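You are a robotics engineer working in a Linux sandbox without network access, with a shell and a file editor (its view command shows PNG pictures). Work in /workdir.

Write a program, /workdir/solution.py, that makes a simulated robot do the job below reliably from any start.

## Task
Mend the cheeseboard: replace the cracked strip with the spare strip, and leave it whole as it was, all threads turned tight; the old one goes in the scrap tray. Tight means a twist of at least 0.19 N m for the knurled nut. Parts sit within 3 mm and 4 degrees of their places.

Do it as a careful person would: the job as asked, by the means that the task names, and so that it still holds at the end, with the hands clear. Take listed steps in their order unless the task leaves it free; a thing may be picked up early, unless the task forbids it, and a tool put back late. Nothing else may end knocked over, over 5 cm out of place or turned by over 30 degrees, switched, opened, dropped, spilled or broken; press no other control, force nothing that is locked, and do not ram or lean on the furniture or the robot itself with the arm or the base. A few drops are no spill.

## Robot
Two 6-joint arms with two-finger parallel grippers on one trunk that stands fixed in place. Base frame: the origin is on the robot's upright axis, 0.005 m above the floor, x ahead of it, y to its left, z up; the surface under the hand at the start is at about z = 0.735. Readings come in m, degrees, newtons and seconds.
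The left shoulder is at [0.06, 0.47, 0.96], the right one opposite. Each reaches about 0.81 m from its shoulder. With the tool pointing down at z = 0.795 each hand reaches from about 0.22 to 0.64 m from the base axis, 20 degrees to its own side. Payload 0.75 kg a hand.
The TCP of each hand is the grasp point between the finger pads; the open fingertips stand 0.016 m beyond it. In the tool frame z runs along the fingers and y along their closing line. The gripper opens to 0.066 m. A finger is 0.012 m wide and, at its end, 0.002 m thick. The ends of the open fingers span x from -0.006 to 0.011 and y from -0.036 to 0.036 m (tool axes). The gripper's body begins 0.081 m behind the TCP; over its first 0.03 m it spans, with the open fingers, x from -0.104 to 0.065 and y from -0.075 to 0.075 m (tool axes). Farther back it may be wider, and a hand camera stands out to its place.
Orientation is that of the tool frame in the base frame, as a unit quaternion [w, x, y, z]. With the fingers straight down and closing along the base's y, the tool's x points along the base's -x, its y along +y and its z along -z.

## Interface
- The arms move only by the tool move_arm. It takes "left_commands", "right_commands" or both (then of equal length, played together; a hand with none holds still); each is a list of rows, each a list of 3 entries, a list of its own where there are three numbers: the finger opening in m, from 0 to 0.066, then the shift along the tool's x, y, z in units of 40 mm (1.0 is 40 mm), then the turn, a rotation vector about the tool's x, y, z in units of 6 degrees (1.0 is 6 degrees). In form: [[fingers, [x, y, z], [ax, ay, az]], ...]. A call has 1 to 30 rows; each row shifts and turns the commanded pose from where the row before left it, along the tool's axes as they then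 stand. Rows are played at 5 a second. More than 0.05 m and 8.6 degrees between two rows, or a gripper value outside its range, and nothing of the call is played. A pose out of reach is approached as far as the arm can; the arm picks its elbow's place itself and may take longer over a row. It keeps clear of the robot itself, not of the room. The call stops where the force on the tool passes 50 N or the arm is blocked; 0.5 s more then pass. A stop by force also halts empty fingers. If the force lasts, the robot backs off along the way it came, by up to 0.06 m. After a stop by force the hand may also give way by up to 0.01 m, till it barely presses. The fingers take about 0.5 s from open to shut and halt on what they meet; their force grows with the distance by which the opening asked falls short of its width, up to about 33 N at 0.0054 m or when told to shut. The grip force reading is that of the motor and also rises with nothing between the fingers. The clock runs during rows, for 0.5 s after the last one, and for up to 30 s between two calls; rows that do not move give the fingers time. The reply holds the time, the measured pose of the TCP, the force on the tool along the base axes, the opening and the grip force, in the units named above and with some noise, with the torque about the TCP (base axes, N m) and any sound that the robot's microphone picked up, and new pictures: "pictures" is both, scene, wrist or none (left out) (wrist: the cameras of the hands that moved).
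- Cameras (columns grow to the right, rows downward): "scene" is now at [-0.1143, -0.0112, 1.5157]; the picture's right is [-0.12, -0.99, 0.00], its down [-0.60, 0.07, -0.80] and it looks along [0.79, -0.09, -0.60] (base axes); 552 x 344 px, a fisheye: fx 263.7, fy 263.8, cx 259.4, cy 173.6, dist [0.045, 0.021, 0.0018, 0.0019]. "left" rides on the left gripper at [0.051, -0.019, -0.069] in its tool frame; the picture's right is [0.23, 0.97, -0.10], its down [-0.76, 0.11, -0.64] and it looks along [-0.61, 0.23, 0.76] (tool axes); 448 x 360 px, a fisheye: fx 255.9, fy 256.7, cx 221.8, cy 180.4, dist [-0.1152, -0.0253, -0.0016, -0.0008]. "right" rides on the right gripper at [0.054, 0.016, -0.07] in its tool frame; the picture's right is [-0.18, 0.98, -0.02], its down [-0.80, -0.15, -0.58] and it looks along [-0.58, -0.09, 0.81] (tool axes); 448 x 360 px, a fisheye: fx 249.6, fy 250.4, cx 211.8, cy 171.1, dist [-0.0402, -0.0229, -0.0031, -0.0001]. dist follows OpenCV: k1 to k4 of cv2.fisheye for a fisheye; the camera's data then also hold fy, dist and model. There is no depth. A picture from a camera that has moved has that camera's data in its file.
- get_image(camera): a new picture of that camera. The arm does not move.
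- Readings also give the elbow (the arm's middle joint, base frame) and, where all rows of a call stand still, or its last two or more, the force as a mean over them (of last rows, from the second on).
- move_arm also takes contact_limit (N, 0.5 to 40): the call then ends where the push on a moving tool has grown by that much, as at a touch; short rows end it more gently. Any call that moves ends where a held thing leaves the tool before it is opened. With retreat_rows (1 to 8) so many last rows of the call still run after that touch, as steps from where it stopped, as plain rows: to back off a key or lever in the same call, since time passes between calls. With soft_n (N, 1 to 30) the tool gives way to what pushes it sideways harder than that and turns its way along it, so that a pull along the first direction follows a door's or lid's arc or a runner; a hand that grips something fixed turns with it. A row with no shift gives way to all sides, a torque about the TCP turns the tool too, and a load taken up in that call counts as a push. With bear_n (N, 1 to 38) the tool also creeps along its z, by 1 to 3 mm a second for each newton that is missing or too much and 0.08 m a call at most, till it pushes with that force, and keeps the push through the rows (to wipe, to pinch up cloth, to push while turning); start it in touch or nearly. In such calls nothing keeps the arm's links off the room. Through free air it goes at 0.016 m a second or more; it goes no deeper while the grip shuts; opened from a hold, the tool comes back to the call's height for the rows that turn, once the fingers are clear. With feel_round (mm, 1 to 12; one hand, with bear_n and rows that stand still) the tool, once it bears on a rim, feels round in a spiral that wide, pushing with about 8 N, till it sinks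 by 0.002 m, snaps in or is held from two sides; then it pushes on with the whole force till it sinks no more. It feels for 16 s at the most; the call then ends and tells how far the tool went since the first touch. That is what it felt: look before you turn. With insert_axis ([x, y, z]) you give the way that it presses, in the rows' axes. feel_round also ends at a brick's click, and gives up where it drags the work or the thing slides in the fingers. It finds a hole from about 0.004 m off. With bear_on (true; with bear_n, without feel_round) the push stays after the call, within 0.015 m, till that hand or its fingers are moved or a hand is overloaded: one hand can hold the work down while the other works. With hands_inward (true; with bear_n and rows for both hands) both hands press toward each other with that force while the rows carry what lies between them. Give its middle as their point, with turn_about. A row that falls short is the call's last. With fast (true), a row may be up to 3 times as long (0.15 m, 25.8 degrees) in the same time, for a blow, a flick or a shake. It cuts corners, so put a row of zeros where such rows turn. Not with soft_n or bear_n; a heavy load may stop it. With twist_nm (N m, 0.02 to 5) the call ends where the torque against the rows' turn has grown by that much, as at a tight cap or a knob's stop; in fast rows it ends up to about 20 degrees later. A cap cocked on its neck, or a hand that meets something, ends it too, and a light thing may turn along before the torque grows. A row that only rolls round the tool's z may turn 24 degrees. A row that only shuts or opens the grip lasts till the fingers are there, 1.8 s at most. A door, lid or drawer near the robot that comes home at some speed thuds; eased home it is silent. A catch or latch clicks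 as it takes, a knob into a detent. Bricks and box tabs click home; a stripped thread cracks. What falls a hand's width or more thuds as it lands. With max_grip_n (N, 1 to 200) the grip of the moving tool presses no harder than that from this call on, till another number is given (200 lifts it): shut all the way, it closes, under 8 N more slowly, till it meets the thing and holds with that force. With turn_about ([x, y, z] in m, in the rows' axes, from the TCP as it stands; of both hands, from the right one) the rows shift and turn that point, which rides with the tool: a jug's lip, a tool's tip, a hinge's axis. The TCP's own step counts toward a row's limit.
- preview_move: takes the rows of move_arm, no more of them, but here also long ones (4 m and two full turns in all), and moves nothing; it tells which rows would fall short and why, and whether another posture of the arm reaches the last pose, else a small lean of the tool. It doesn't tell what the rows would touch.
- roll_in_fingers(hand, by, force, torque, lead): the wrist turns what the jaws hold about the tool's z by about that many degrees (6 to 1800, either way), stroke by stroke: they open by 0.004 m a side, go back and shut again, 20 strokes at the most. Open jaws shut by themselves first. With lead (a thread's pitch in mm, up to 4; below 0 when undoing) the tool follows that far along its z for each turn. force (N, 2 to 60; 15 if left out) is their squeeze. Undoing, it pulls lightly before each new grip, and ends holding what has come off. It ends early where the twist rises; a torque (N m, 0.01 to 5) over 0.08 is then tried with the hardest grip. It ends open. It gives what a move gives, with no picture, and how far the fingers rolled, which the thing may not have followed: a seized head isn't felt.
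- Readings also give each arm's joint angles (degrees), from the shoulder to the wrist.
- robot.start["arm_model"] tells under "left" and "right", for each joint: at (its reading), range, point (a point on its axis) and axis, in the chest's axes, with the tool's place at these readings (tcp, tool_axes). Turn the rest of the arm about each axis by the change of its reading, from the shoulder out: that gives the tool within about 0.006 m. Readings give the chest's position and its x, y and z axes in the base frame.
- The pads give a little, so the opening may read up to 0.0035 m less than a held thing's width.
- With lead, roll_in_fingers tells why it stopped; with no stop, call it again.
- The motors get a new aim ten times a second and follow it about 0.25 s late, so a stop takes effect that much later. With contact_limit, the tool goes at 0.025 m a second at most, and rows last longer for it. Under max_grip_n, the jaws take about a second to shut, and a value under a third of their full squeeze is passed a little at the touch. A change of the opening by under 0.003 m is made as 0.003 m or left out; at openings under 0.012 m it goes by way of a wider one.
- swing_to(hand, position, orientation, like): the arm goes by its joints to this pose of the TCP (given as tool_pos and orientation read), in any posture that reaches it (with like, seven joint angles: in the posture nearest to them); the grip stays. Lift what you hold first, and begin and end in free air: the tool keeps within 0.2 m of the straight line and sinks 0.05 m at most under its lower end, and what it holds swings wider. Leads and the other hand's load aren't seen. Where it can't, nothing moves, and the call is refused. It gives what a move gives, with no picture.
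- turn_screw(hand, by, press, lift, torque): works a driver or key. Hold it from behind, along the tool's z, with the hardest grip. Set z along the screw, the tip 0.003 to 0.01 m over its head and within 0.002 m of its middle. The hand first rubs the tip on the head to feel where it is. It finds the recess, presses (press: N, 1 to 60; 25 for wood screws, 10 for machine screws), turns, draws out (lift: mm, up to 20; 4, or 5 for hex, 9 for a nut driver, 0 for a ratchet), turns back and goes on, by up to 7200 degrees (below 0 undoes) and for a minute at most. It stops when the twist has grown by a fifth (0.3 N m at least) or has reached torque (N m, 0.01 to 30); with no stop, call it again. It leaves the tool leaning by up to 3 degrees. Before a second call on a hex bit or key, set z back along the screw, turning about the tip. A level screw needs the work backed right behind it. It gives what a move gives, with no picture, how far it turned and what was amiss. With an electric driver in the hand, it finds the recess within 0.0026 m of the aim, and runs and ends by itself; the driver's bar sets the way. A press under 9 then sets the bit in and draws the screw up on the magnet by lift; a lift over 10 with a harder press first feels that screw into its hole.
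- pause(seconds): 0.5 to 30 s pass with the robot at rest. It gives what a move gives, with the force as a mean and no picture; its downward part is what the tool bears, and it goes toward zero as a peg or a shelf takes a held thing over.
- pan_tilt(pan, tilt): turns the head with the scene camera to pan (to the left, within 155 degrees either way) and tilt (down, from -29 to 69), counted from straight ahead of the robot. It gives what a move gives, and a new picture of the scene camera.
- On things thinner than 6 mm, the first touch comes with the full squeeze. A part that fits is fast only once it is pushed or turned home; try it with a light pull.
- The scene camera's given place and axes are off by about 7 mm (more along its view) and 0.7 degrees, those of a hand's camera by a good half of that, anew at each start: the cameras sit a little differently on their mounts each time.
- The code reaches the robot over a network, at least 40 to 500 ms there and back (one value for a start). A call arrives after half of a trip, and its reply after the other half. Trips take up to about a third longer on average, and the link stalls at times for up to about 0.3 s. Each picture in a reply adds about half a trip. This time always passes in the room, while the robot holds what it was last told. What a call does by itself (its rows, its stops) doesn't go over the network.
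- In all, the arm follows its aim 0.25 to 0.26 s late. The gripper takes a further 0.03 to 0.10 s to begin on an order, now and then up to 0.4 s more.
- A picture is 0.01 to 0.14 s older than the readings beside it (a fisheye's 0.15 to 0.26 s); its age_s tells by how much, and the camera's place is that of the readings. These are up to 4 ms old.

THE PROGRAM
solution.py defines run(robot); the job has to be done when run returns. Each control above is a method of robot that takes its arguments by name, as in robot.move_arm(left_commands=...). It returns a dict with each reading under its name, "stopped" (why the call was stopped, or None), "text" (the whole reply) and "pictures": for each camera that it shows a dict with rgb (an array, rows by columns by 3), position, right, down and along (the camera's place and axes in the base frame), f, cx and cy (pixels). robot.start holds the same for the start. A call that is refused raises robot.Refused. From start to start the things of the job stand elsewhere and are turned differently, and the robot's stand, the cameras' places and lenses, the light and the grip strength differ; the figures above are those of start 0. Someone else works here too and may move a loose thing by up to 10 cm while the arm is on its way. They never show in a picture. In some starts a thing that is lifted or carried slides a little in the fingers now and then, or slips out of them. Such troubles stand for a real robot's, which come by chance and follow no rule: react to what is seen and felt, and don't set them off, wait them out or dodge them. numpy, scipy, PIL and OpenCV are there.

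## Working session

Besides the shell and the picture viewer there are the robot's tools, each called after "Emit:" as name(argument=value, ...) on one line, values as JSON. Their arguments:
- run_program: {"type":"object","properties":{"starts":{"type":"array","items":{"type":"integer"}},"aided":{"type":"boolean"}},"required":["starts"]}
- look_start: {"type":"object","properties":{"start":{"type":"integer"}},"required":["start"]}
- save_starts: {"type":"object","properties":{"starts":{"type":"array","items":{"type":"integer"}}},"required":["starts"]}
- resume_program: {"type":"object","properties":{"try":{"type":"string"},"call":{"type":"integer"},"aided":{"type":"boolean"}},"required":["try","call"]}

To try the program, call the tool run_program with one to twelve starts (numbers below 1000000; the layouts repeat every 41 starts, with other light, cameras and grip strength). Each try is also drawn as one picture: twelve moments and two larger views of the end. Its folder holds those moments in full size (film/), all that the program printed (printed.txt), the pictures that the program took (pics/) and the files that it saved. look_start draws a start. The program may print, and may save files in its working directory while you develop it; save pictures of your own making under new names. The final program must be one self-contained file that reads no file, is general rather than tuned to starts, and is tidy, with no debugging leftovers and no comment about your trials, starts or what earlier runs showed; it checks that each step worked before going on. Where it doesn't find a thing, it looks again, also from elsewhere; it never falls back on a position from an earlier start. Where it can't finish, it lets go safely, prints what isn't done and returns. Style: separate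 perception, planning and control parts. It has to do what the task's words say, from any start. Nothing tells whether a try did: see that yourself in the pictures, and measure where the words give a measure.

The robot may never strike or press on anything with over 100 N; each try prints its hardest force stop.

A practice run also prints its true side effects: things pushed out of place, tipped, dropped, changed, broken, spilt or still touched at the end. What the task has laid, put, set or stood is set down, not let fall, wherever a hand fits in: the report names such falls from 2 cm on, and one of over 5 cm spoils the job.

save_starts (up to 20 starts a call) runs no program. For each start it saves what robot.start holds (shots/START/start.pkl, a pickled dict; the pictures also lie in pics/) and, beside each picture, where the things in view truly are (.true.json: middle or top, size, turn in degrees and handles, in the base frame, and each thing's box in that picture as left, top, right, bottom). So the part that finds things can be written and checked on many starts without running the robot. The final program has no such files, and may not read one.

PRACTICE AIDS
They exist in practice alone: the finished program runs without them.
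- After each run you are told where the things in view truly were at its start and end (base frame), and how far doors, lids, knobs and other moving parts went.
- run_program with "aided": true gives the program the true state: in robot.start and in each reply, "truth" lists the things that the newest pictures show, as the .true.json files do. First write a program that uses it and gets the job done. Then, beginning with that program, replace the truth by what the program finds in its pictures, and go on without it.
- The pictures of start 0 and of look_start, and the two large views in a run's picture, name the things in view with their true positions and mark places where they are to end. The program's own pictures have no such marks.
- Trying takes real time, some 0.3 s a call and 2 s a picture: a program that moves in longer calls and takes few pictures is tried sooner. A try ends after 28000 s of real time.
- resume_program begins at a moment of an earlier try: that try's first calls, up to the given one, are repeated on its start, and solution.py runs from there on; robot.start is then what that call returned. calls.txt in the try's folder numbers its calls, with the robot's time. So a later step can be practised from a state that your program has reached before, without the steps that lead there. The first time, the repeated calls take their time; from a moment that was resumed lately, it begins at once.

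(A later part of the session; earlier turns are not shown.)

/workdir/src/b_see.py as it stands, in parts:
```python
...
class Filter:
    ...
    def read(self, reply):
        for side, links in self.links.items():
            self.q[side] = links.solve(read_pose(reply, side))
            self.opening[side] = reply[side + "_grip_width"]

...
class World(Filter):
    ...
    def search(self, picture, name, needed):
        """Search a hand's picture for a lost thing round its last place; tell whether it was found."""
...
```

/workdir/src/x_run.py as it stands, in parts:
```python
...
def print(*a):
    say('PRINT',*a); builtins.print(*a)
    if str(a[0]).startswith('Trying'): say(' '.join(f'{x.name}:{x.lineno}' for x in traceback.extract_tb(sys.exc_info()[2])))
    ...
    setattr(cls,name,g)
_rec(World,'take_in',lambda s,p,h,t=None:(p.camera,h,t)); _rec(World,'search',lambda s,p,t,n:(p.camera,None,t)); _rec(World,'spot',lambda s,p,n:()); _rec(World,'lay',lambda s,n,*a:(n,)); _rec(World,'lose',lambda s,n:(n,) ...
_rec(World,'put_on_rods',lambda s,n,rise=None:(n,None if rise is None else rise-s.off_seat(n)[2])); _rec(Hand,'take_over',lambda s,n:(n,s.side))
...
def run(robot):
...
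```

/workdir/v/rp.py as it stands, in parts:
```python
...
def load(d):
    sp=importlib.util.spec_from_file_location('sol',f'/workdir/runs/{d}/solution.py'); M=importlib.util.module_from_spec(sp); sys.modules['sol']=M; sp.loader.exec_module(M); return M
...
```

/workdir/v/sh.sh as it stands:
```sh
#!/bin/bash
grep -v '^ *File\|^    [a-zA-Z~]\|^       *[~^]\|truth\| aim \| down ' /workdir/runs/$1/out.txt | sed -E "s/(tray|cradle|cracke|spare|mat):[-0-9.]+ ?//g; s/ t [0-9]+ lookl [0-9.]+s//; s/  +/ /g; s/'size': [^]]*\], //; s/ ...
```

Emit:
run_program(starts=[124,125,126,128,129,130,131,133], aided=true)

```text
start 124: the program ran to its end; ended at 612 s after 277 calls; force stops 0; side effects: none; picture: runs/041_start124/film.png
truly, at the start (base frame, m): rod strip middle [0.4, 0.103, 0.836], turned -83.0 degrees; padauk board strip middle [0.4, 0.103, 0.78], turned -83.0 degrees; maple board strip middle [0.4, 0.103, 0.799], turned -83.0 degrees; spare strip middle [0.421, 0.403, 0.759], turned -83.0 degrees; maple board strip middle [0.4, 0.103, 0.862], turned -83.0 degrees; handle strip middle [0.4, 0.103, 0.895], turned -83.0 degrees; knurled nut middle [0.392, 0.174, 0.923], turned -83.0 degrees; knurled nut middle [0.409, 0.032, 0.923], turned -83.0 degrees; cracked strip middle [0.4, 0.103, 0.831], turned -83.0 degrees; scrap tray top [0.498, -0.176, 0.736], turned -93.0 degrees; board cradle middle [0.4, 0.103, 0.748], turned -83.0 degrees; repair parts board middle [0.336, 0.393, 0.739], turned -83.0 degrees; leaflet middle [0.684, 0.176, 0.864], turned -89.0 degrees; scrap tray middle [0.498, -0.176, 0.751], turned -93.0 degrees
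truly, at the end (base frame, m): rod strip middle [0.4, 0.103, 0.836], turned -83.0 degrees; padauk board strip middle [0.4, 0.102, 0.78], turned -83.0 degrees; maple board strip middle [0.4, 0.102, 0.799], turned -83.0 degrees; spare strip middle [0.422, 0.403, 0.759], turned -83.0 degrees; maple board strip middle [0.4, 0.102, 0.862], turned -83.0 degrees; handle strip middle [0.4, 0.102, 0.895], turned -83.0 degrees; knurled nut middle [0.353, 0.476, 0.747], turned 20.0 degrees; knurled nut middle [0.296, 0.499, 0.747], turned -119.0 degrees; cracked strip middle [0.4, 0.102, 0.831], turned -83.0 degrees; scrap tray top [0.498, -0.176, 0.736], turned -93.0 degrees; repair parts board middle [0.337, 0.393, 0.739], turned -83.0 degrees; board cradle middle [0.4, 0.103, 0.748], turned -83.0 degrees; finishing pyramid middle [0.333, 0.776, 0.891], turned 115.0 degrees; leaflet middle [0.684, 0.176, 0.864], turned -89.0 degrees; scrap tray middle [0.498, -0.176, 0.751], turned -93.0 degrees
step 3 <run_path>.Trouble: the near nut slipped out

start 125: the program ran to its end; ended at 586 s after 245 calls; force stops 0; side effects: striped nut1 was dropped, not set down; picture: runs/041_start125/film.png
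truly, at the start (base frame, m): rod strip middle [0.419, 0.138, 0.859], turned -93.0 degrees; padauk board strip middle [0.419, 0.138, 0.799], turned -93.0 degrees; maple board strip middle [0.419, 0.138, 0.82], turned -93.0 degrees; spare strip middle [0.5, 0.429, 0.776], turned -93.0 degrees; maple board strip middle [0.419, 0.138, 0.888], turned -93.0 degrees; handle strip middle [0.419, 0.138, 0.924], turned -93.0 degrees; knurled nut middle [0.423, 0.216, 0.955], turned -93.0 degrees; knurled nut middle [0.414, 0.061, 0.955], turned -93.0 degrees; cracked strip middle [0.419, 0.138, 0.854], turned -93.0 degrees; scrap tray top [0.388, -0.221, 0.75], turned -97.0 degrees; board cradle middle [0.419, 0.138, 0.764], turned -93.0 degrees; scrap tray middle [0.388, -0.221, 0.767], turned -97.0 degrees; repair parts board middle [0.407, 0.434, 0.754], turned -93.0 degrees; leaflet middle [0.673, 0.163, 0.879], turned -92.0 degrees
truly, at the end (base frame, m): rod strip middle [0.418, 0.138, 0.859], turned -93.0 degrees; padauk board strip middle [0.418, 0.138, 0.799], turned -93.0 degrees; maple board strip middle [0.418, 0.138, 0.82], turned -93.0 degrees; spare strip middle [0.5, 0.429, 0.776], turned -94.0 degrees; maple board strip middle [0.419, 0.138, 0.888], turned -93.0 degrees; handle strip middle [0.419, 0.138, 0.924], turned -93.0 degrees; knurled nut middle [0.397, 0.554, 0.763], turned -114.0 degrees; cracked strip middle [0.419, 0.138, 0.854], turned -93.0 degrees; scrap tray top [0.388, -0.221, 0.75], turned -97.0 degrees; leaflet middle [0.71, 0.14, 0.879], turned -98.0 degrees; board cradle middle [0.419, 0.138, 0.764], turned -93.0 degrees; repair parts board middle [0.407, 0.434, 0.754], turned -94.0 degrees; scrap tray middle [0.388, -0.221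, 0.767], turned -97.0 degrees
Trying again, as the far nut slipped out.
step 4 TypeError: <lambda>() takes 2 positional arguments but 3 were given

start 126: the program ran to its end; ended at 912 s after 410 calls; force stops 0; side effects: striped kit is still touched; picture: runs/041_start126/film.png
truly, at the start (base frame, m): rod strip middle [0.394, 0.131, 0.858], turned -93.0 degrees; padauk board strip middle [0.394, 0.131, 0.796], turned -93.0 degrees; maple board strip middle [0.394, 0.131, 0.817], turned -93.0 degrees; spare strip middle [0.473, 0.423, 0.773], turned -93.0 degrees; maple board strip middle [0.394, 0.131, 0.888], turned -93.0 degrees; handle strip middle [0.394, 0.131, 0.925], turned -93.0 degrees; knurled nut middle [0.397, 0.211, 0.957], turned -93.0 degrees; knurled nut middle [0.39, 0.051, 0.957], turned -93.0 degrees; cracked strip middle [0.394, 0.131, 0.853], turned -93.0 degrees; scrap tray top [0.344, -0.181, 0.746], turned -99.0 degrees; board cradle middle [0.394, 0.131, 0.76], turned -93.0 degrees; scrap tray middle [0.344, -0.181, 0.763], turned -99.0 degrees; repair parts board middle [0.377, 0.427, 0.75], turned -93.0 degrees; leaflet middle [0.652, 0.167, 0.874], turned -96.0 degrees
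truly, at the end (base frame, m): rod strip middle [0.393, 0.131, 0.858], turned -93.0 degrees; padauk board strip middle [0.394, 0.131, 0.796], turned -93.0 degrees; maple board strip middle [0.394, 0.131, 0.817], turned -93.0 degrees; spare strip middle [0.473, 0.423, 0.773], turned -93.0 degrees; maple board strip middle [0.394, 0.131, 0.888], turned -93.0 degrees; handle strip middle [0.394, 0.131, 0.925], turned -93.0 degrees; knurled nut middle [0.411, 0.548, 0.759], turned -80.0 degrees; knurled nut middle [0.402, 0.426, 0.759], turned 129.0 degrees; cracked strip middle [0.394, 0.131, 0.853], turned -93.0 degrees; scrap tray top [0.344, -0.181, 0.746], turned -99.0 degrees; repair parts board middle [0.377, 0.427, 0.75], turned -93.0 degrees; board cradle middle [0.394, 0.131, 0.76], turned -93.0 degrees; leaflet middle [0.652, 0.167, 0.874], turned -96.0 degrees; scrap tray middle [0.344, -0.181, 0.763], turned -99.0 degrees
got near nut 2
Trying again, as the left hand was stopped in its way down.
Trying again, as the left hand was stopped in its way down.
step 6 <run_path>.Trouble: the left hand was stopped in its way down

start 128: the program ran to its end; ended at 648 s after 308 calls; force stops 0; side effects: none; picture: runs/041_start128/film.png
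truly, at the start (base frame, m): rod strip middle [0.422, 0.109, 0.845], turned -94.0 degrees; padauk board strip middle [0.422, 0.109, 0.786], turned -94.0 degrees; maple board strip middle [0.422, 0.109, 0.806], turned -94.0 degrees; spare strip middle [0.503, 0.399, 0.764], turned -94.0 degrees; maple board strip middle [0.422, 0.109, 0.873], turned -94.0 degrees; handle strip middle [0.422, 0.109, 0.908], turned -94.0 degrees; knurled nut middle [0.427, 0.185, 0.938], turned -94.0 degrees; knurled nut middle [0.417, 0.033, 0.938], turned -94.0 degrees; cracked strip middle [0.422, 0.109, 0.84], turned -94.0 degrees; scrap tray top [0.426, -0.209, 0.738], turned -107.0 degrees; board cradle middle [0.422, 0.109, 0.752], turned -94.0 degrees; scrap tray middle [0.426, -0.209, 0.755], turned -107.0 degrees
truly, at the end (base frame, m): rod strip middle [0.422, 0.109, 0.845], turned -94.0 degrees; padauk board strip middle [0.422, 0.109, 0.786], turned -94.0 degrees; maple board strip middle [0.422, 0.109, 0.806], turned -94.0 degrees; spare strip middle [0.503, 0.399, 0.764], turned -94.0 degrees; maple board strip middle [0.421, 0.109, 0.873], turned -94.0 degrees; handle strip middle [0.421, 0.11, 0.908], turned -94.0 degrees; knurled nut middle [0.447, 0.517, 0.751], turned -50.0 degrees; knurled nut middle [0.277, 0.26, 0.747], turned -96.0 degrees; cracked strip middle [0.421, 0.109, 0.84], turned -94.0 degrees; scrap tray top [0.426, -0.209, 0.738], turned -107.0 degrees; board cradle middle [0.422, 0.109, 0.752], turned -94.0 degrees; leaflet middle [0.673, -0.001, 0.867], turned -90.0 degrees; repair parts board middle [0.412, 0.406, 0.742], turned -94.0 degrees; scrap tray middle [0.426, -0.209, 0.755], turned -107.0 degrees
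got near nut 1
step 6 TypeError: <lambda>() takes 2 positional arguments but 3 were given

start 129: the program ran to its end; ended at 764 s after 288 calls; force stops 0; side effects: striped nut2 was dropped, not set down; picture: runs/041_start129/film.png
truly, at the start (base frame, m): rod strip middle [0.411, 0.121, 0.846], turned -86.0 degrees; padauk board strip middle [0.411, 0.121, 0.788], turned -86.0 degrees; maple board strip middle [0.411, 0.121, 0.808], turned -86.0 degrees; spare strip middle [0.449, 0.42, 0.767], turned -86.0 degrees; maple board strip middle [0.411, 0.121, 0.874], turned -86.0 degrees; handle strip middle [0.411, 0.121, 0.908], turned -86.0 degrees; knurled nut middle [0.406, 0.195, 0.937], turned -86.0 degrees; knurled nut middle [0.416, 0.047, 0.937], turned -86.0 degrees; cracked strip middle [0.411, 0.121, 0.841], turned -86.0 degrees; scrap tray top [0.34, -0.19, 0.742], turned -86.0 degrees; scrap tray middle [0.34, -0.19, 0.758], turned -86.0 degrees; board cradle middle [0.411, 0.121, 0.755], turned -86.0 degrees; repair parts board middle [0.36, 0.414, 0.745], turned -86.0 degrees
truly, at the end (base frame, m): rod strip middle [0.411, 0.121, 0.846], turned -86.0 degrees; padauk board strip middle [0.411, 0.121, 0.788], turned -86.0 degrees; maple board strip middle [0.411, 0.121, 0.808], turned -86.0 degrees; spare strip middle [0.446, 0.421, 0.767], turned -85.0 degrees; maple board strip middle [0.411, 0.121, 0.874], turned -86.0 degrees; handle strip middle [0.411, 0.121, 0.908], turned -86.0 degrees; knurled nut middle [0.279, 0.517, 0.754], turned -10.0 degrees; knurled nut middle [0.419, -0.017, 0.75], turned 29.0 degrees; cracked strip middle [0.411, 0.121, 0.841], turned -86.0 degrees; scrap tray top [0.34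, -0.19, 0.742], turned -86.0 degrees; scrap tray middle [0.34, -0.19, 0.758], turned -86.0 degrees; board cradle middle [0.411, 0.121, 0.755], turned -86.0 degrees; leaflet middle [0.689, 0.028, 0.871], turned -70.0 degrees
Trying again, as the near nut is not seen in its place.
got near nut 35
step 6 TypeError: <lambda>() takes 2 positional arguments but 3 were given

start 130: the program ran to its end; ended at 769 s after 324 calls; force stops 0; side effects: none; picture: runs/041_start130/film.png
truly, at the start (base frame, m): rod strip middle [0.445, 0.087, 0.85], turned -91.0 degrees; padauk board strip middle [0.445, 0.087, 0.792], turned -91.0 degrees; maple board strip middle [0.445, 0.087, 0.812], turned -91.0 degrees; spare strip middle [0.51, 0.381, 0.77], turned -91.0 degrees; maple board strip middle [0.445, 0.087, 0.878], turned -91.0 degrees; handle strip middle [0.445, 0.087, 0.913], turned -91.0 degrees; knurled nut middle [0.447, 0.162, 0.943], turned -91.0 degrees; knurled nut middle [0.444, 0.011, 0.943], turned -91.0 degrees; cracked strip middle [0.445, 0.087, 0.845], turned -91.0 degrees; scrap tray top [0.338, -0.243, 0.744], turned -91.0 degrees; scrap tray middle [0.338, -0.243, 0.761], turned -91.0 degrees; board cradle middle [0.445, 0.087, 0.758], turned -91.0 degrees
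truly, at the end (base frame, m): rod strip middle [0.445, 0.086, 0.85], turned -91.0 degrees; padauk board strip middle [0.445, 0.086, 0.792], turned -91.0 degrees; maple board strip middle [0.445, 0.086, 0.812], turned -91.0 degrees; spare strip middle [0.51, 0.381, 0.77], turned -91.0 degrees; maple board strip middle [0.445, 0.086, 0.878], turned -91.0 degrees; handle strip middle [0.445, 0.086, 0.913], turned -91.0 degrees; knurled nut middle [0.394, 0.498, 0.757], turned 118.0 degrees; cracked strip middle [0.445, 0.086, 0.845], turned -91.0 degrees; scrap tray top [0.338, -0.243, 0.744], turned -91.0 degrees; board cradle middle [0.445, 0.087, 0.758], turned -91.0 degrees; repair parts board middle [0.42, 0.382, 0.748], turned -91.0 degrees; scrap tray middle [0.338, -0.243, 0.761], turned -91.0 degrees; leaflet middle [0.766, 0.014, 0.873], turned -87.0 degrees
step 4 TypeError: <lambda>() takes 2 positional arguments but 3 were given

start 131: the program ran to its end; ended at 579 s after 235 calls; force stops 0; side effects: none; picture: runs/041_start131/film.png
truly, at the start (base frame, m): rod strip middle [0.368, 0.112, 0.837], turned -91.0 degrees; padauk board strip middle [0.368, 0.112, 0.78], turned -91.0 degrees; maple board strip middle [0.368, 0.112, 0.8], turned -91.0 degrees; spare strip middle [0.428, 0.407, 0.759], turned -91.0 degrees; maple board strip middle [0.368, 0.112, 0.864], turned -91.0 degrees; handle strip middle [0.368, 0.112, 0.898], turned -91.0 degrees; knurled nut middle [0.368, 0.185, 0.927], turned -91.0 degrees; knurled nut middle [0.367, 0.039, 0.927], turned -91.0 degrees; cracked strip middle [0.368, 0.112, 0.832], turned -91.0 degrees; scrap tray top [0.37, -0.186, 0.734], turned -97.0 degrees; board cradle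 middle [0.368, 0.112, 0.747], turned -91.0 degrees; scrap tray middle [0.37, -0.186, 0.75], turned -97.0 degrees; repair parts board middle [0.34, 0.407, 0.738], turned -91.0 degrees; leaflet middle [0.647, 0.089, 0.863], turned -95.0 degrees
truly, at the end (base frame, m): rod strip middle [0.367, 0.113, 0.837], turned -91.0 degrees; padauk board strip middle [0.367, 0.112, 0.78], turned -91.0 degrees; maple board strip middle [0.367, 0.112, 0.8], turned -91.0 degrees; spare strip middle [0.428, 0.407, 0.759], turned -91.0 degrees; maple board strip middle [0.367, 0.112, 0.864], turned -91.0 degrees; handle strip middle [0.367, 0.112, 0.898], turned -90.0 degrees; knurled nut middle [0.302, 0.124, 0.743], turned -79.0 degrees; knurled nut middle [0.313, 0.519, 0.747], turned 99.0 degrees; cracked strip middle [0.367, 0.112, 0.832], turned -91.0 degrees; scrap tray top [0.37, -0.186, 0.734], turned -97.0 degrees; scrap tray middle [0.37, -0.186, 0.75], turned -97.0 degrees; repair parts board middle [0.34, 0.407, 0.738], turned -91.0 degrees; board cradle middle [0.368, 0.112, 0.747], turned -91.0 degrees
Trying again, as the near nut slipped out.
Trying again, as the near nut is hemmed in or out of reach.
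Trying again, as the near nut is hemmed in or out of reach.
step 4 <run_path>.Trouble: the near nut is hemmed in or out of reach

start 133: the program ran to its end; ended at 790 s after 318 calls; force stops 0; side effects: none; picture: runs/041_start133/film.png
truly, at the start (base frame, m): rod strip middle [0.391, 0.071, 0.859], turned -90.0 degrees; padauk board strip middle [0.391, 0.071, 0.797], turned -90.0 degrees; maple board strip middle [0.391, 0.071, 0.818], turned -90.0 degrees; spare strip middle [0.46, 0.366, 0.773], turned -90.0 degrees; maple board strip middle [0.391, 0.071, 0.889], turned -90.0 degrees; handle strip middle [0.391, 0.071, 0.926], turned -90.0 degrees; knurled nut middle [0.392, 0.152, 0.958], turned -90.0 degrees; knurled nut middle [0.39, -0.009, 0.958], turned -90.0 degrees; cracked strip middle [0.391, 0.071, 0.853], turned -90.0 degrees; scrap tray top [0.368, -0.273, 0.746], turned -94.0 degrees; board cradle middle [0.391, 0.071, 0.76], turned -90.0 degrees; scrap tray middle [0.368, -0.273, 0.764], turned -94.0 degrees; repair parts board middle [0.363, 0.367, 0.75], turned -90.0 degrees; leaflet middle [0.641, -0.031, 0.875], turned -99.0 degrees
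truly, at the end (base frame, m): rod strip middle [0.391, 0.071, 0.859], turned -91.0 degrees; padauk board strip middle [0.391, 0.071, 0.797], turned -91.0 degrees; maple board strip middle [0.391, 0.071, 0.818], turned -91.0 degrees; spare strip middle [0.46, 0.366, 0.773], turned -91.0 degrees; maple board strip middle [0.39, 0.071, 0.889], turned -91.0 degrees; handle strip middle [0.391, 0.071, 0.926], turned -90.0 degrees; knurled nut middle [0.545, 0.335, 0.75], turned -50.0 degrees; knurled nut middle [0.335, 0.488, 0.76], turned -16.0 degrees; cracked strip middle [0.391, 0.071, 0.853], turned -91.0 degrees; scrap tray top [0.368, -0.273, 0.746], turned -94.0 degrees; scrap tray middle [0.368, -0.273, 0.764], turned -94.0 degrees; repair parts board middle [0.364, 0.367, 0.75], turned -91.0 degrees; board cradle middle [0.391, 0.071, 0.76], turned -90.0 degrees
solution.py:2233: RuntimeWarning: Mean of empty slice
  World.dbg=lambda W,f,y,s,T,n:say('   face',f,round(y/DEG),np.array(s),float(np.nanmean(s)),'tilt',round(np.arccos(T.pose(n)[2,2])/DEG),(T.middle(n)/MM).round())
Trying again, as the near nut is hemmed in or out of reach.
Trying again, as the near nut is hemmed in or out of reach.
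step 4 <run_path>.Trouble: the near nut is hemmed in or out of reach
```

```bash
cd /workdir && sed -i "s/_rec(World,'lose',lambda s,n:(n,))/_rec(World,'lose',lambda s,n,*a:(n,))/; s/float(np.nanmean(s)),//" src/x_run.py; cat > v/dr.py <<'EOF'
import sys,re,glob,pickle,numpy as np
for d in sorted(glob.glob(f'/workdir/runs/{sys.argv[1]}*')):
    t=open(d+'/out.txt').read(); L=pickle.load(open(d+'/log.pkl','rb')); base=int(re.search(r'call (\d+)',t)[1])
    b=[x for r in L for x in r[2].get('truth') or [] if x['name']=='rod strip'][0]
    for m in re.finditer(r'DROPPED (\w+ nut)(.*?)(?=DROPPED|$)',t,re.S):
        s=m[2]; n=int(re.search(r'call (\d+)',s)[1]); s=s.split('droptest')[0]
        pics=[k+base for k in range(n-base,len(L)) if L[k][2].get('pictures')]
        nuts={(tuple((np.subtract(x['centre'],b['centre'])[:2]*1000).round().astype(int).tolist()),x['tilt']) for k in pics[:2] for x in L[k-base][2]['truth'] if x['name']=='knurled nut'}
        print(d[-3:],m[1],'pics',pics[:7],'true',sorted(nuts,key=lambda x:x[0][1])[:1],'GOT' if 'PRINT got' in s else 'FAIL')
        if len(sys.argv)>2:
            for l in re.findall(r'find .*',s)[:4]: print('     ',re.sub(' +',' ',l)[:80])
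            F=[(np.nan_to_num(np.array(x[2].split(),float),nan=.22).mean().round(2),)+x for x in re.findall(r'face (\d) (\S+) \[(.*?)\].*?tilt (\d+)',s)]
            for f in sorted(F[:30],reverse=True)[:2]: print('      ',*f)
EOF
python3 v/dr.py 041 v
```

```text
125 near nut pics [224, 227, 230, 233, 236, 239, 242] true [((84, 42), 90)] FAIL
      find left near nut False moved [0. 0. 0.] yaw -45 face 0 scale 1.029
      find left near nut False moved [0. 0. 0.] yaw -45 face 0 scale 1.029
      find left near nut False moved [0. 0. 0.] yaw -45 face 0 scale 1.029
      find left near nut False moved [0. 0. 0.] yaw -45 face 0 scale 1.029
       0.28 2 45 0.26 0.3  145
       0.24 0 45 0.29 0.19 34
126 near nut pics [216, 219, 222, 224, 227, 231, 239] true [((3, 80), 0)] GOT
      find left near nut True moved [-1. 1. 7.] yaw -93 face 0 support 0.79 scale 1.06
126 far nut pics [260, 264, 267, 271, 274, 277, 280] true [] FAIL
      find left far nut True moved [ -75. 7. -208.] yaw -179 face 0 support 0.65 scale
      find left far nut True moved [ 1. 0. -2.] yaw -179 face 0 support 0.82 scale 1.0
      find left far nut True moved [ 1. 0. -2.] yaw -179 face 0 support 0.83 scale 1.0
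       0.75 2 0 0.74 0.76 180
       0.72 2 0 0.71 0.78 0.68 0.7  179
128 near nut pics [244, 247, 250, 252, 255, 259, 266] true [((5, 76), 0)] GOT
      find left near nut True moved [-1. -2. 6.] yaw -93 face 0 support 0.84 scale 1.0
128 far nut pics [287, 290, 293, 296, 299, 302, 305] true [((-145, 151), 90)] FAIL
      find left far nut False moved [0. 0. 0.] yaw -154 face 0 scale 1.004
      find left far nut False moved [0. 0. 0.] yaw -154 face 0 scale 1.004
      find left far nut False moved [0. 0. 0.] yaw -154 face 0 scale 1.004
      find left far nut True moved [ 12. 111. -0.] yaw -0 face 0 support 0.49 scale 1.
       0.16 0 90 0.38 0.13 0.05 0.06 47
       0.14 2 90  0.41  0.08 -0.01  0.06 133
129 near nut pics [216, 219, 222, 225, 231, 235, 238] true [((-8, 62), 35)] GOT
      find left near nut False moved [0. 0. 0.] yaw -50 face 0 scale 0.988
      find left near nut False moved [0. 0. 0.] yaw -50 face 0 scale 0.988
      find left near nut True moved [ -4. -12. -2.] yaw -50 face 0 support 0.88 scale 
      find left near nut True moved [-1. -1. -1.] yaw -50 face 0 support 0.45 scale 0.
129 far nut pics [279, 282, 285, 288] true [((8, -138), 63)] FAIL
      find left far nut False moved [0. 0. 0.] yaw -62 face 0 scale 0.988
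      find left far nut True moved [-110. -96. -187.] yaw 179 face 1 support 0.43 scal
       0.18 2 90 0.17 0.19 134
       0.18 2 0 0.23 0.13 132
130 near nut pics [312, 315, 318, 321, 324] true [((-403, 88), 180)] FAIL
      find left near nut False moved [0. 0. 0.] yaw -49 face 0 scale 1.003
      find left near nut True moved [ 9. -42. 0.] yaw -0 face 0 support 0.48 scale 1.0
       0.11 0 90 0.15 0.01 0.17 41
       0.09 2 90 0.19 0.03 0.06 130
131 near nut pics [218, 221, 224, 227] true [((-66, 12), 90)] FAIL
      find left near nut False moved [0. 0. 0.] yaw -54 face 0 scale 0.971
      find left near nut True moved [ -62. -66. -184.] yaw -80 face 1 support 0.47 sca
       0.48 1 300 0.47 0.5  90
       0.48 1 270 0.47 0.5  90
133 near nut pics [294, 297, 300, 303, 306, 309, 312] true [((154, 264), 0)] FAIL
      find left near nut False moved [0. 0. 0.] yaw -60 face 0 scale 1.065
      find left near nut False moved [0. 0. 0.] yaw -60 face 0 scale 1.065
      find left near nut False moved [0. 0. 0.] yaw -60 face 0 scale 1.065
      find left near nut True moved [ 4. 43. 1.] yaw 0 face 0 support 0.45 scale 1.066
       0.4 1 0 0.56 0.43  nan 90
       0.3 1 60  nan 0.47  nan 90
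```

```bash
cd /workdir && cat > v/mo.py <<'EOF'
import sys,cv2,numpy as np,pickle,functools
cols=int(sys.argv[1]); k=float(sys.argv[2]); ims=[]
ld=functools.cache(lambda r:pickle.load(open(f'/workdir/runs/{r}/log.pkl','rb')))
for a in sys.argv[3:]:
    if '_' in a: run=a; continue
    im=cv2.imread(f'/workdir/runs/{run}/{a}.jpg') if a[0]=='o' else list(ld(run)[int(a)][2]['pictures'].values())[0]['rgb'][...,::-1]
    im=cv2.resize(im,(int(448*k),int(360*k)),interpolation=cv2.INTER_AREA if k<=1 else cv2.INTER_CUBIC)
    cv2.putText(im,run[-3:]+':'+a,(5,18),0,0.55,(0,255,255),2); ims.append(im)
while len(ims)%cols: ims.append(ims[0]*0)
cv2.imwrite('/workdir/v/m.png',np.vstack([np.hstack(ims[i:i+cols]) for i in range(0,len(ims),cols)]))
EOF
v/sh.sh 041_start126 150 | sed -n '/DROPPED far/,$p' | grep -v "^ *face" | head -24; python3 v/mo.py 4 0.75 041_start125 224 227 230 233 041_start129 282 285 288 041_start131 224 041_start126 260 267 041_start128 287 041_start133 294
```

```text
DROPPED far nut [-0.58 -5.77] 15.14
=== step 6 recover far nut call 256 t 570.70
 find left far nut True moved [ -75. 7. -208.] yaw -179 face 0 support 0.65 
271 ('far nut',) far nu:0.60 
274 ('far nut',) far nu:0.53 
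277 far nu:0.52 
280 far nu:0.45 | hold [ 1.37 0.04 -8.09 -179.6 -0.33 0.65]
285 far nu:0.48 | hold [ 1.83 -0.06 -8.3 -179.54 -0.33 -0.39]
293 far nu:0.63 
296 ('far nut',) near n:0.76 far nu:0.70 
299 ('far nut',) near n:0.57 far nu:0.62 
PRINT Trying again, as the left hand was stopped in its way down.
attempt:2105 fetch:2041 pick_up:1646 settle:1608 expect:1587
 find left far nut True moved [ 1. 0. -2.] yaw -179 face 0 support 0.82 
326 ('far nut',) near n:0.90 far nu:0.69 
329 ('far nut',) near n:0.84 far nu:0.61 
333 near n:0.81 far nu:0.53 
336 near n:0.83 far nu:0.53 | hold [ 0.44 -0.06 -9.13 -0.23 159.59 -0.69]
339 near n:0.88 far nu:0.63 | hold [ 0.53 -0.07 -9.35 -0.3 159.32 -1.06]
347 near n:0.88 far nu:0.66 
350 ('far nut',) near n:0.76 far nu:0.71 
353 ('far nut',) near n:0.60 far nu:0.64 
PRINT Trying again, as the left hand was stopped in its way down.
attempt:2105 fetch:2041 pick_up:1646 settle:1608 expect:1587
```

View /workdir/v/m.png

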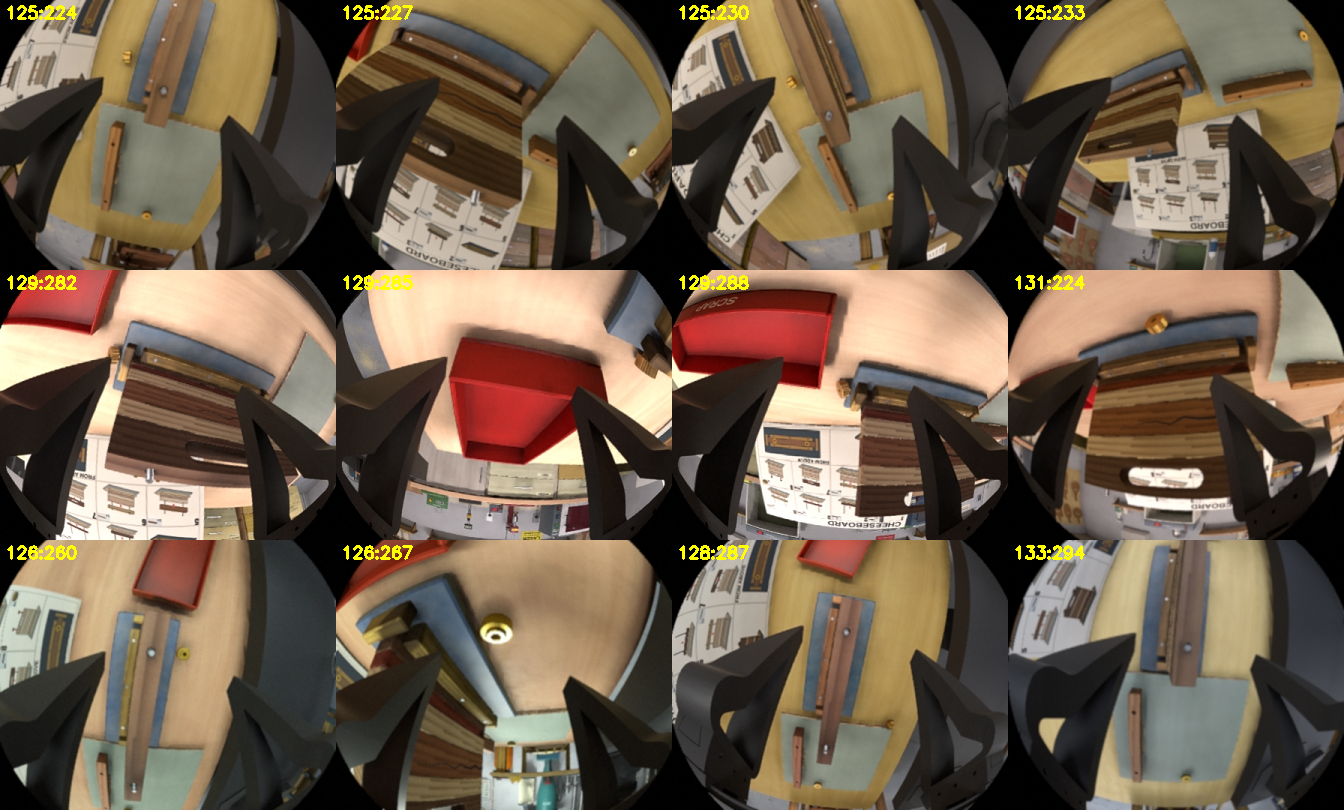

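```bash
cd /workdir; ls; wc -l src/[a-e]_*.py; ls src v | head -120
```

```text
__pycache__
b.sh
ck.sh
dev.py
exp1.py
exp2.py
fin.sh
geomfit.py
hand.py
jt.py
kin.py
lagfit.py
lg.py
mk.sh
mock.py
mockall.sh
mont.py
pics
plate.py
plate2.py
replay.py
rmock.py
rmock.sh
runs
shots
solution.py
src
src_v1
src_v2
src_v3
src_v4
start0
strokes.py
truth.py
v
vis0.py
   136 src/a_geo.py
   963 src/b_see.py
   345 src/c_plan.py
   110 src/d_ctl.py
   584 src/e_job.py
  2138 total
src:
a_geo.py
b_see.py
c_plan.py
d_ctl.py
e_job.py
x_ck.py
x_dev.py
x_e10.py
x_e11.py
x_e12.py
x_e13.py
x_e14.py
x_e15.py
x_e3.py
x_e4.py
x_e5.py
x_e6.py
x_e7.py
x_e8.py
x_e9.py
x_run.py

v:
022_start4
022_start5
022_start76
022_start9
a.png
a.txt
b.png
b.txt
b9.py
bare.py
c.png
c5.txt
c76.txt
cal.py
cal_022_start4.pkl
cal_022_start5.pkl
cal_022_start76.pkl
cal_022_start9.pkl
crop.py
d78.pkl
d78.py
d82.py
d9.pkl
d9.py
d91.py
dm.py
dr.py
drift.py
drift2.py
drift3.py
drift4.npy
drift4.py
drift5.py
drift6.pkl
drift6.py
e1.py
e2.py
e3.py
e4.py
ed.py
ent.py
ev.py
evs.sh
f1.txt
f2.txt
ff.py
fg.py
final_a.py
fs.py
hand.png
lag2.npy
lag2.py
lag3.py
lag4.py
m.jpg
m.png
m.txt
m1.txt
m2.jpg
m2.txt
mall.txt
mo.py
mont.py
mv.py
nb.py
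nb2.py
ns.py
ns2.py
ns3.py
ns_035_start67.pkl
ns_040_start143.pkl
ns_040_start147.pkl
ns_040_start156.pkl
nv.py
o005.jpg
o008.jpg
o010.jpg
o012.jpg
o014.jpg
o016.jpg
o018.jpg
o020.jpg
o1.txt
o2.txt
o3.txt
of.py
p55.py
p_0_right.png
p_0_scene.png
p_19_right.png
p_19_scene.png
p_35_right.png
p_35_scene.png
p_9_right.png
p_9_scene.png
r.txt
```

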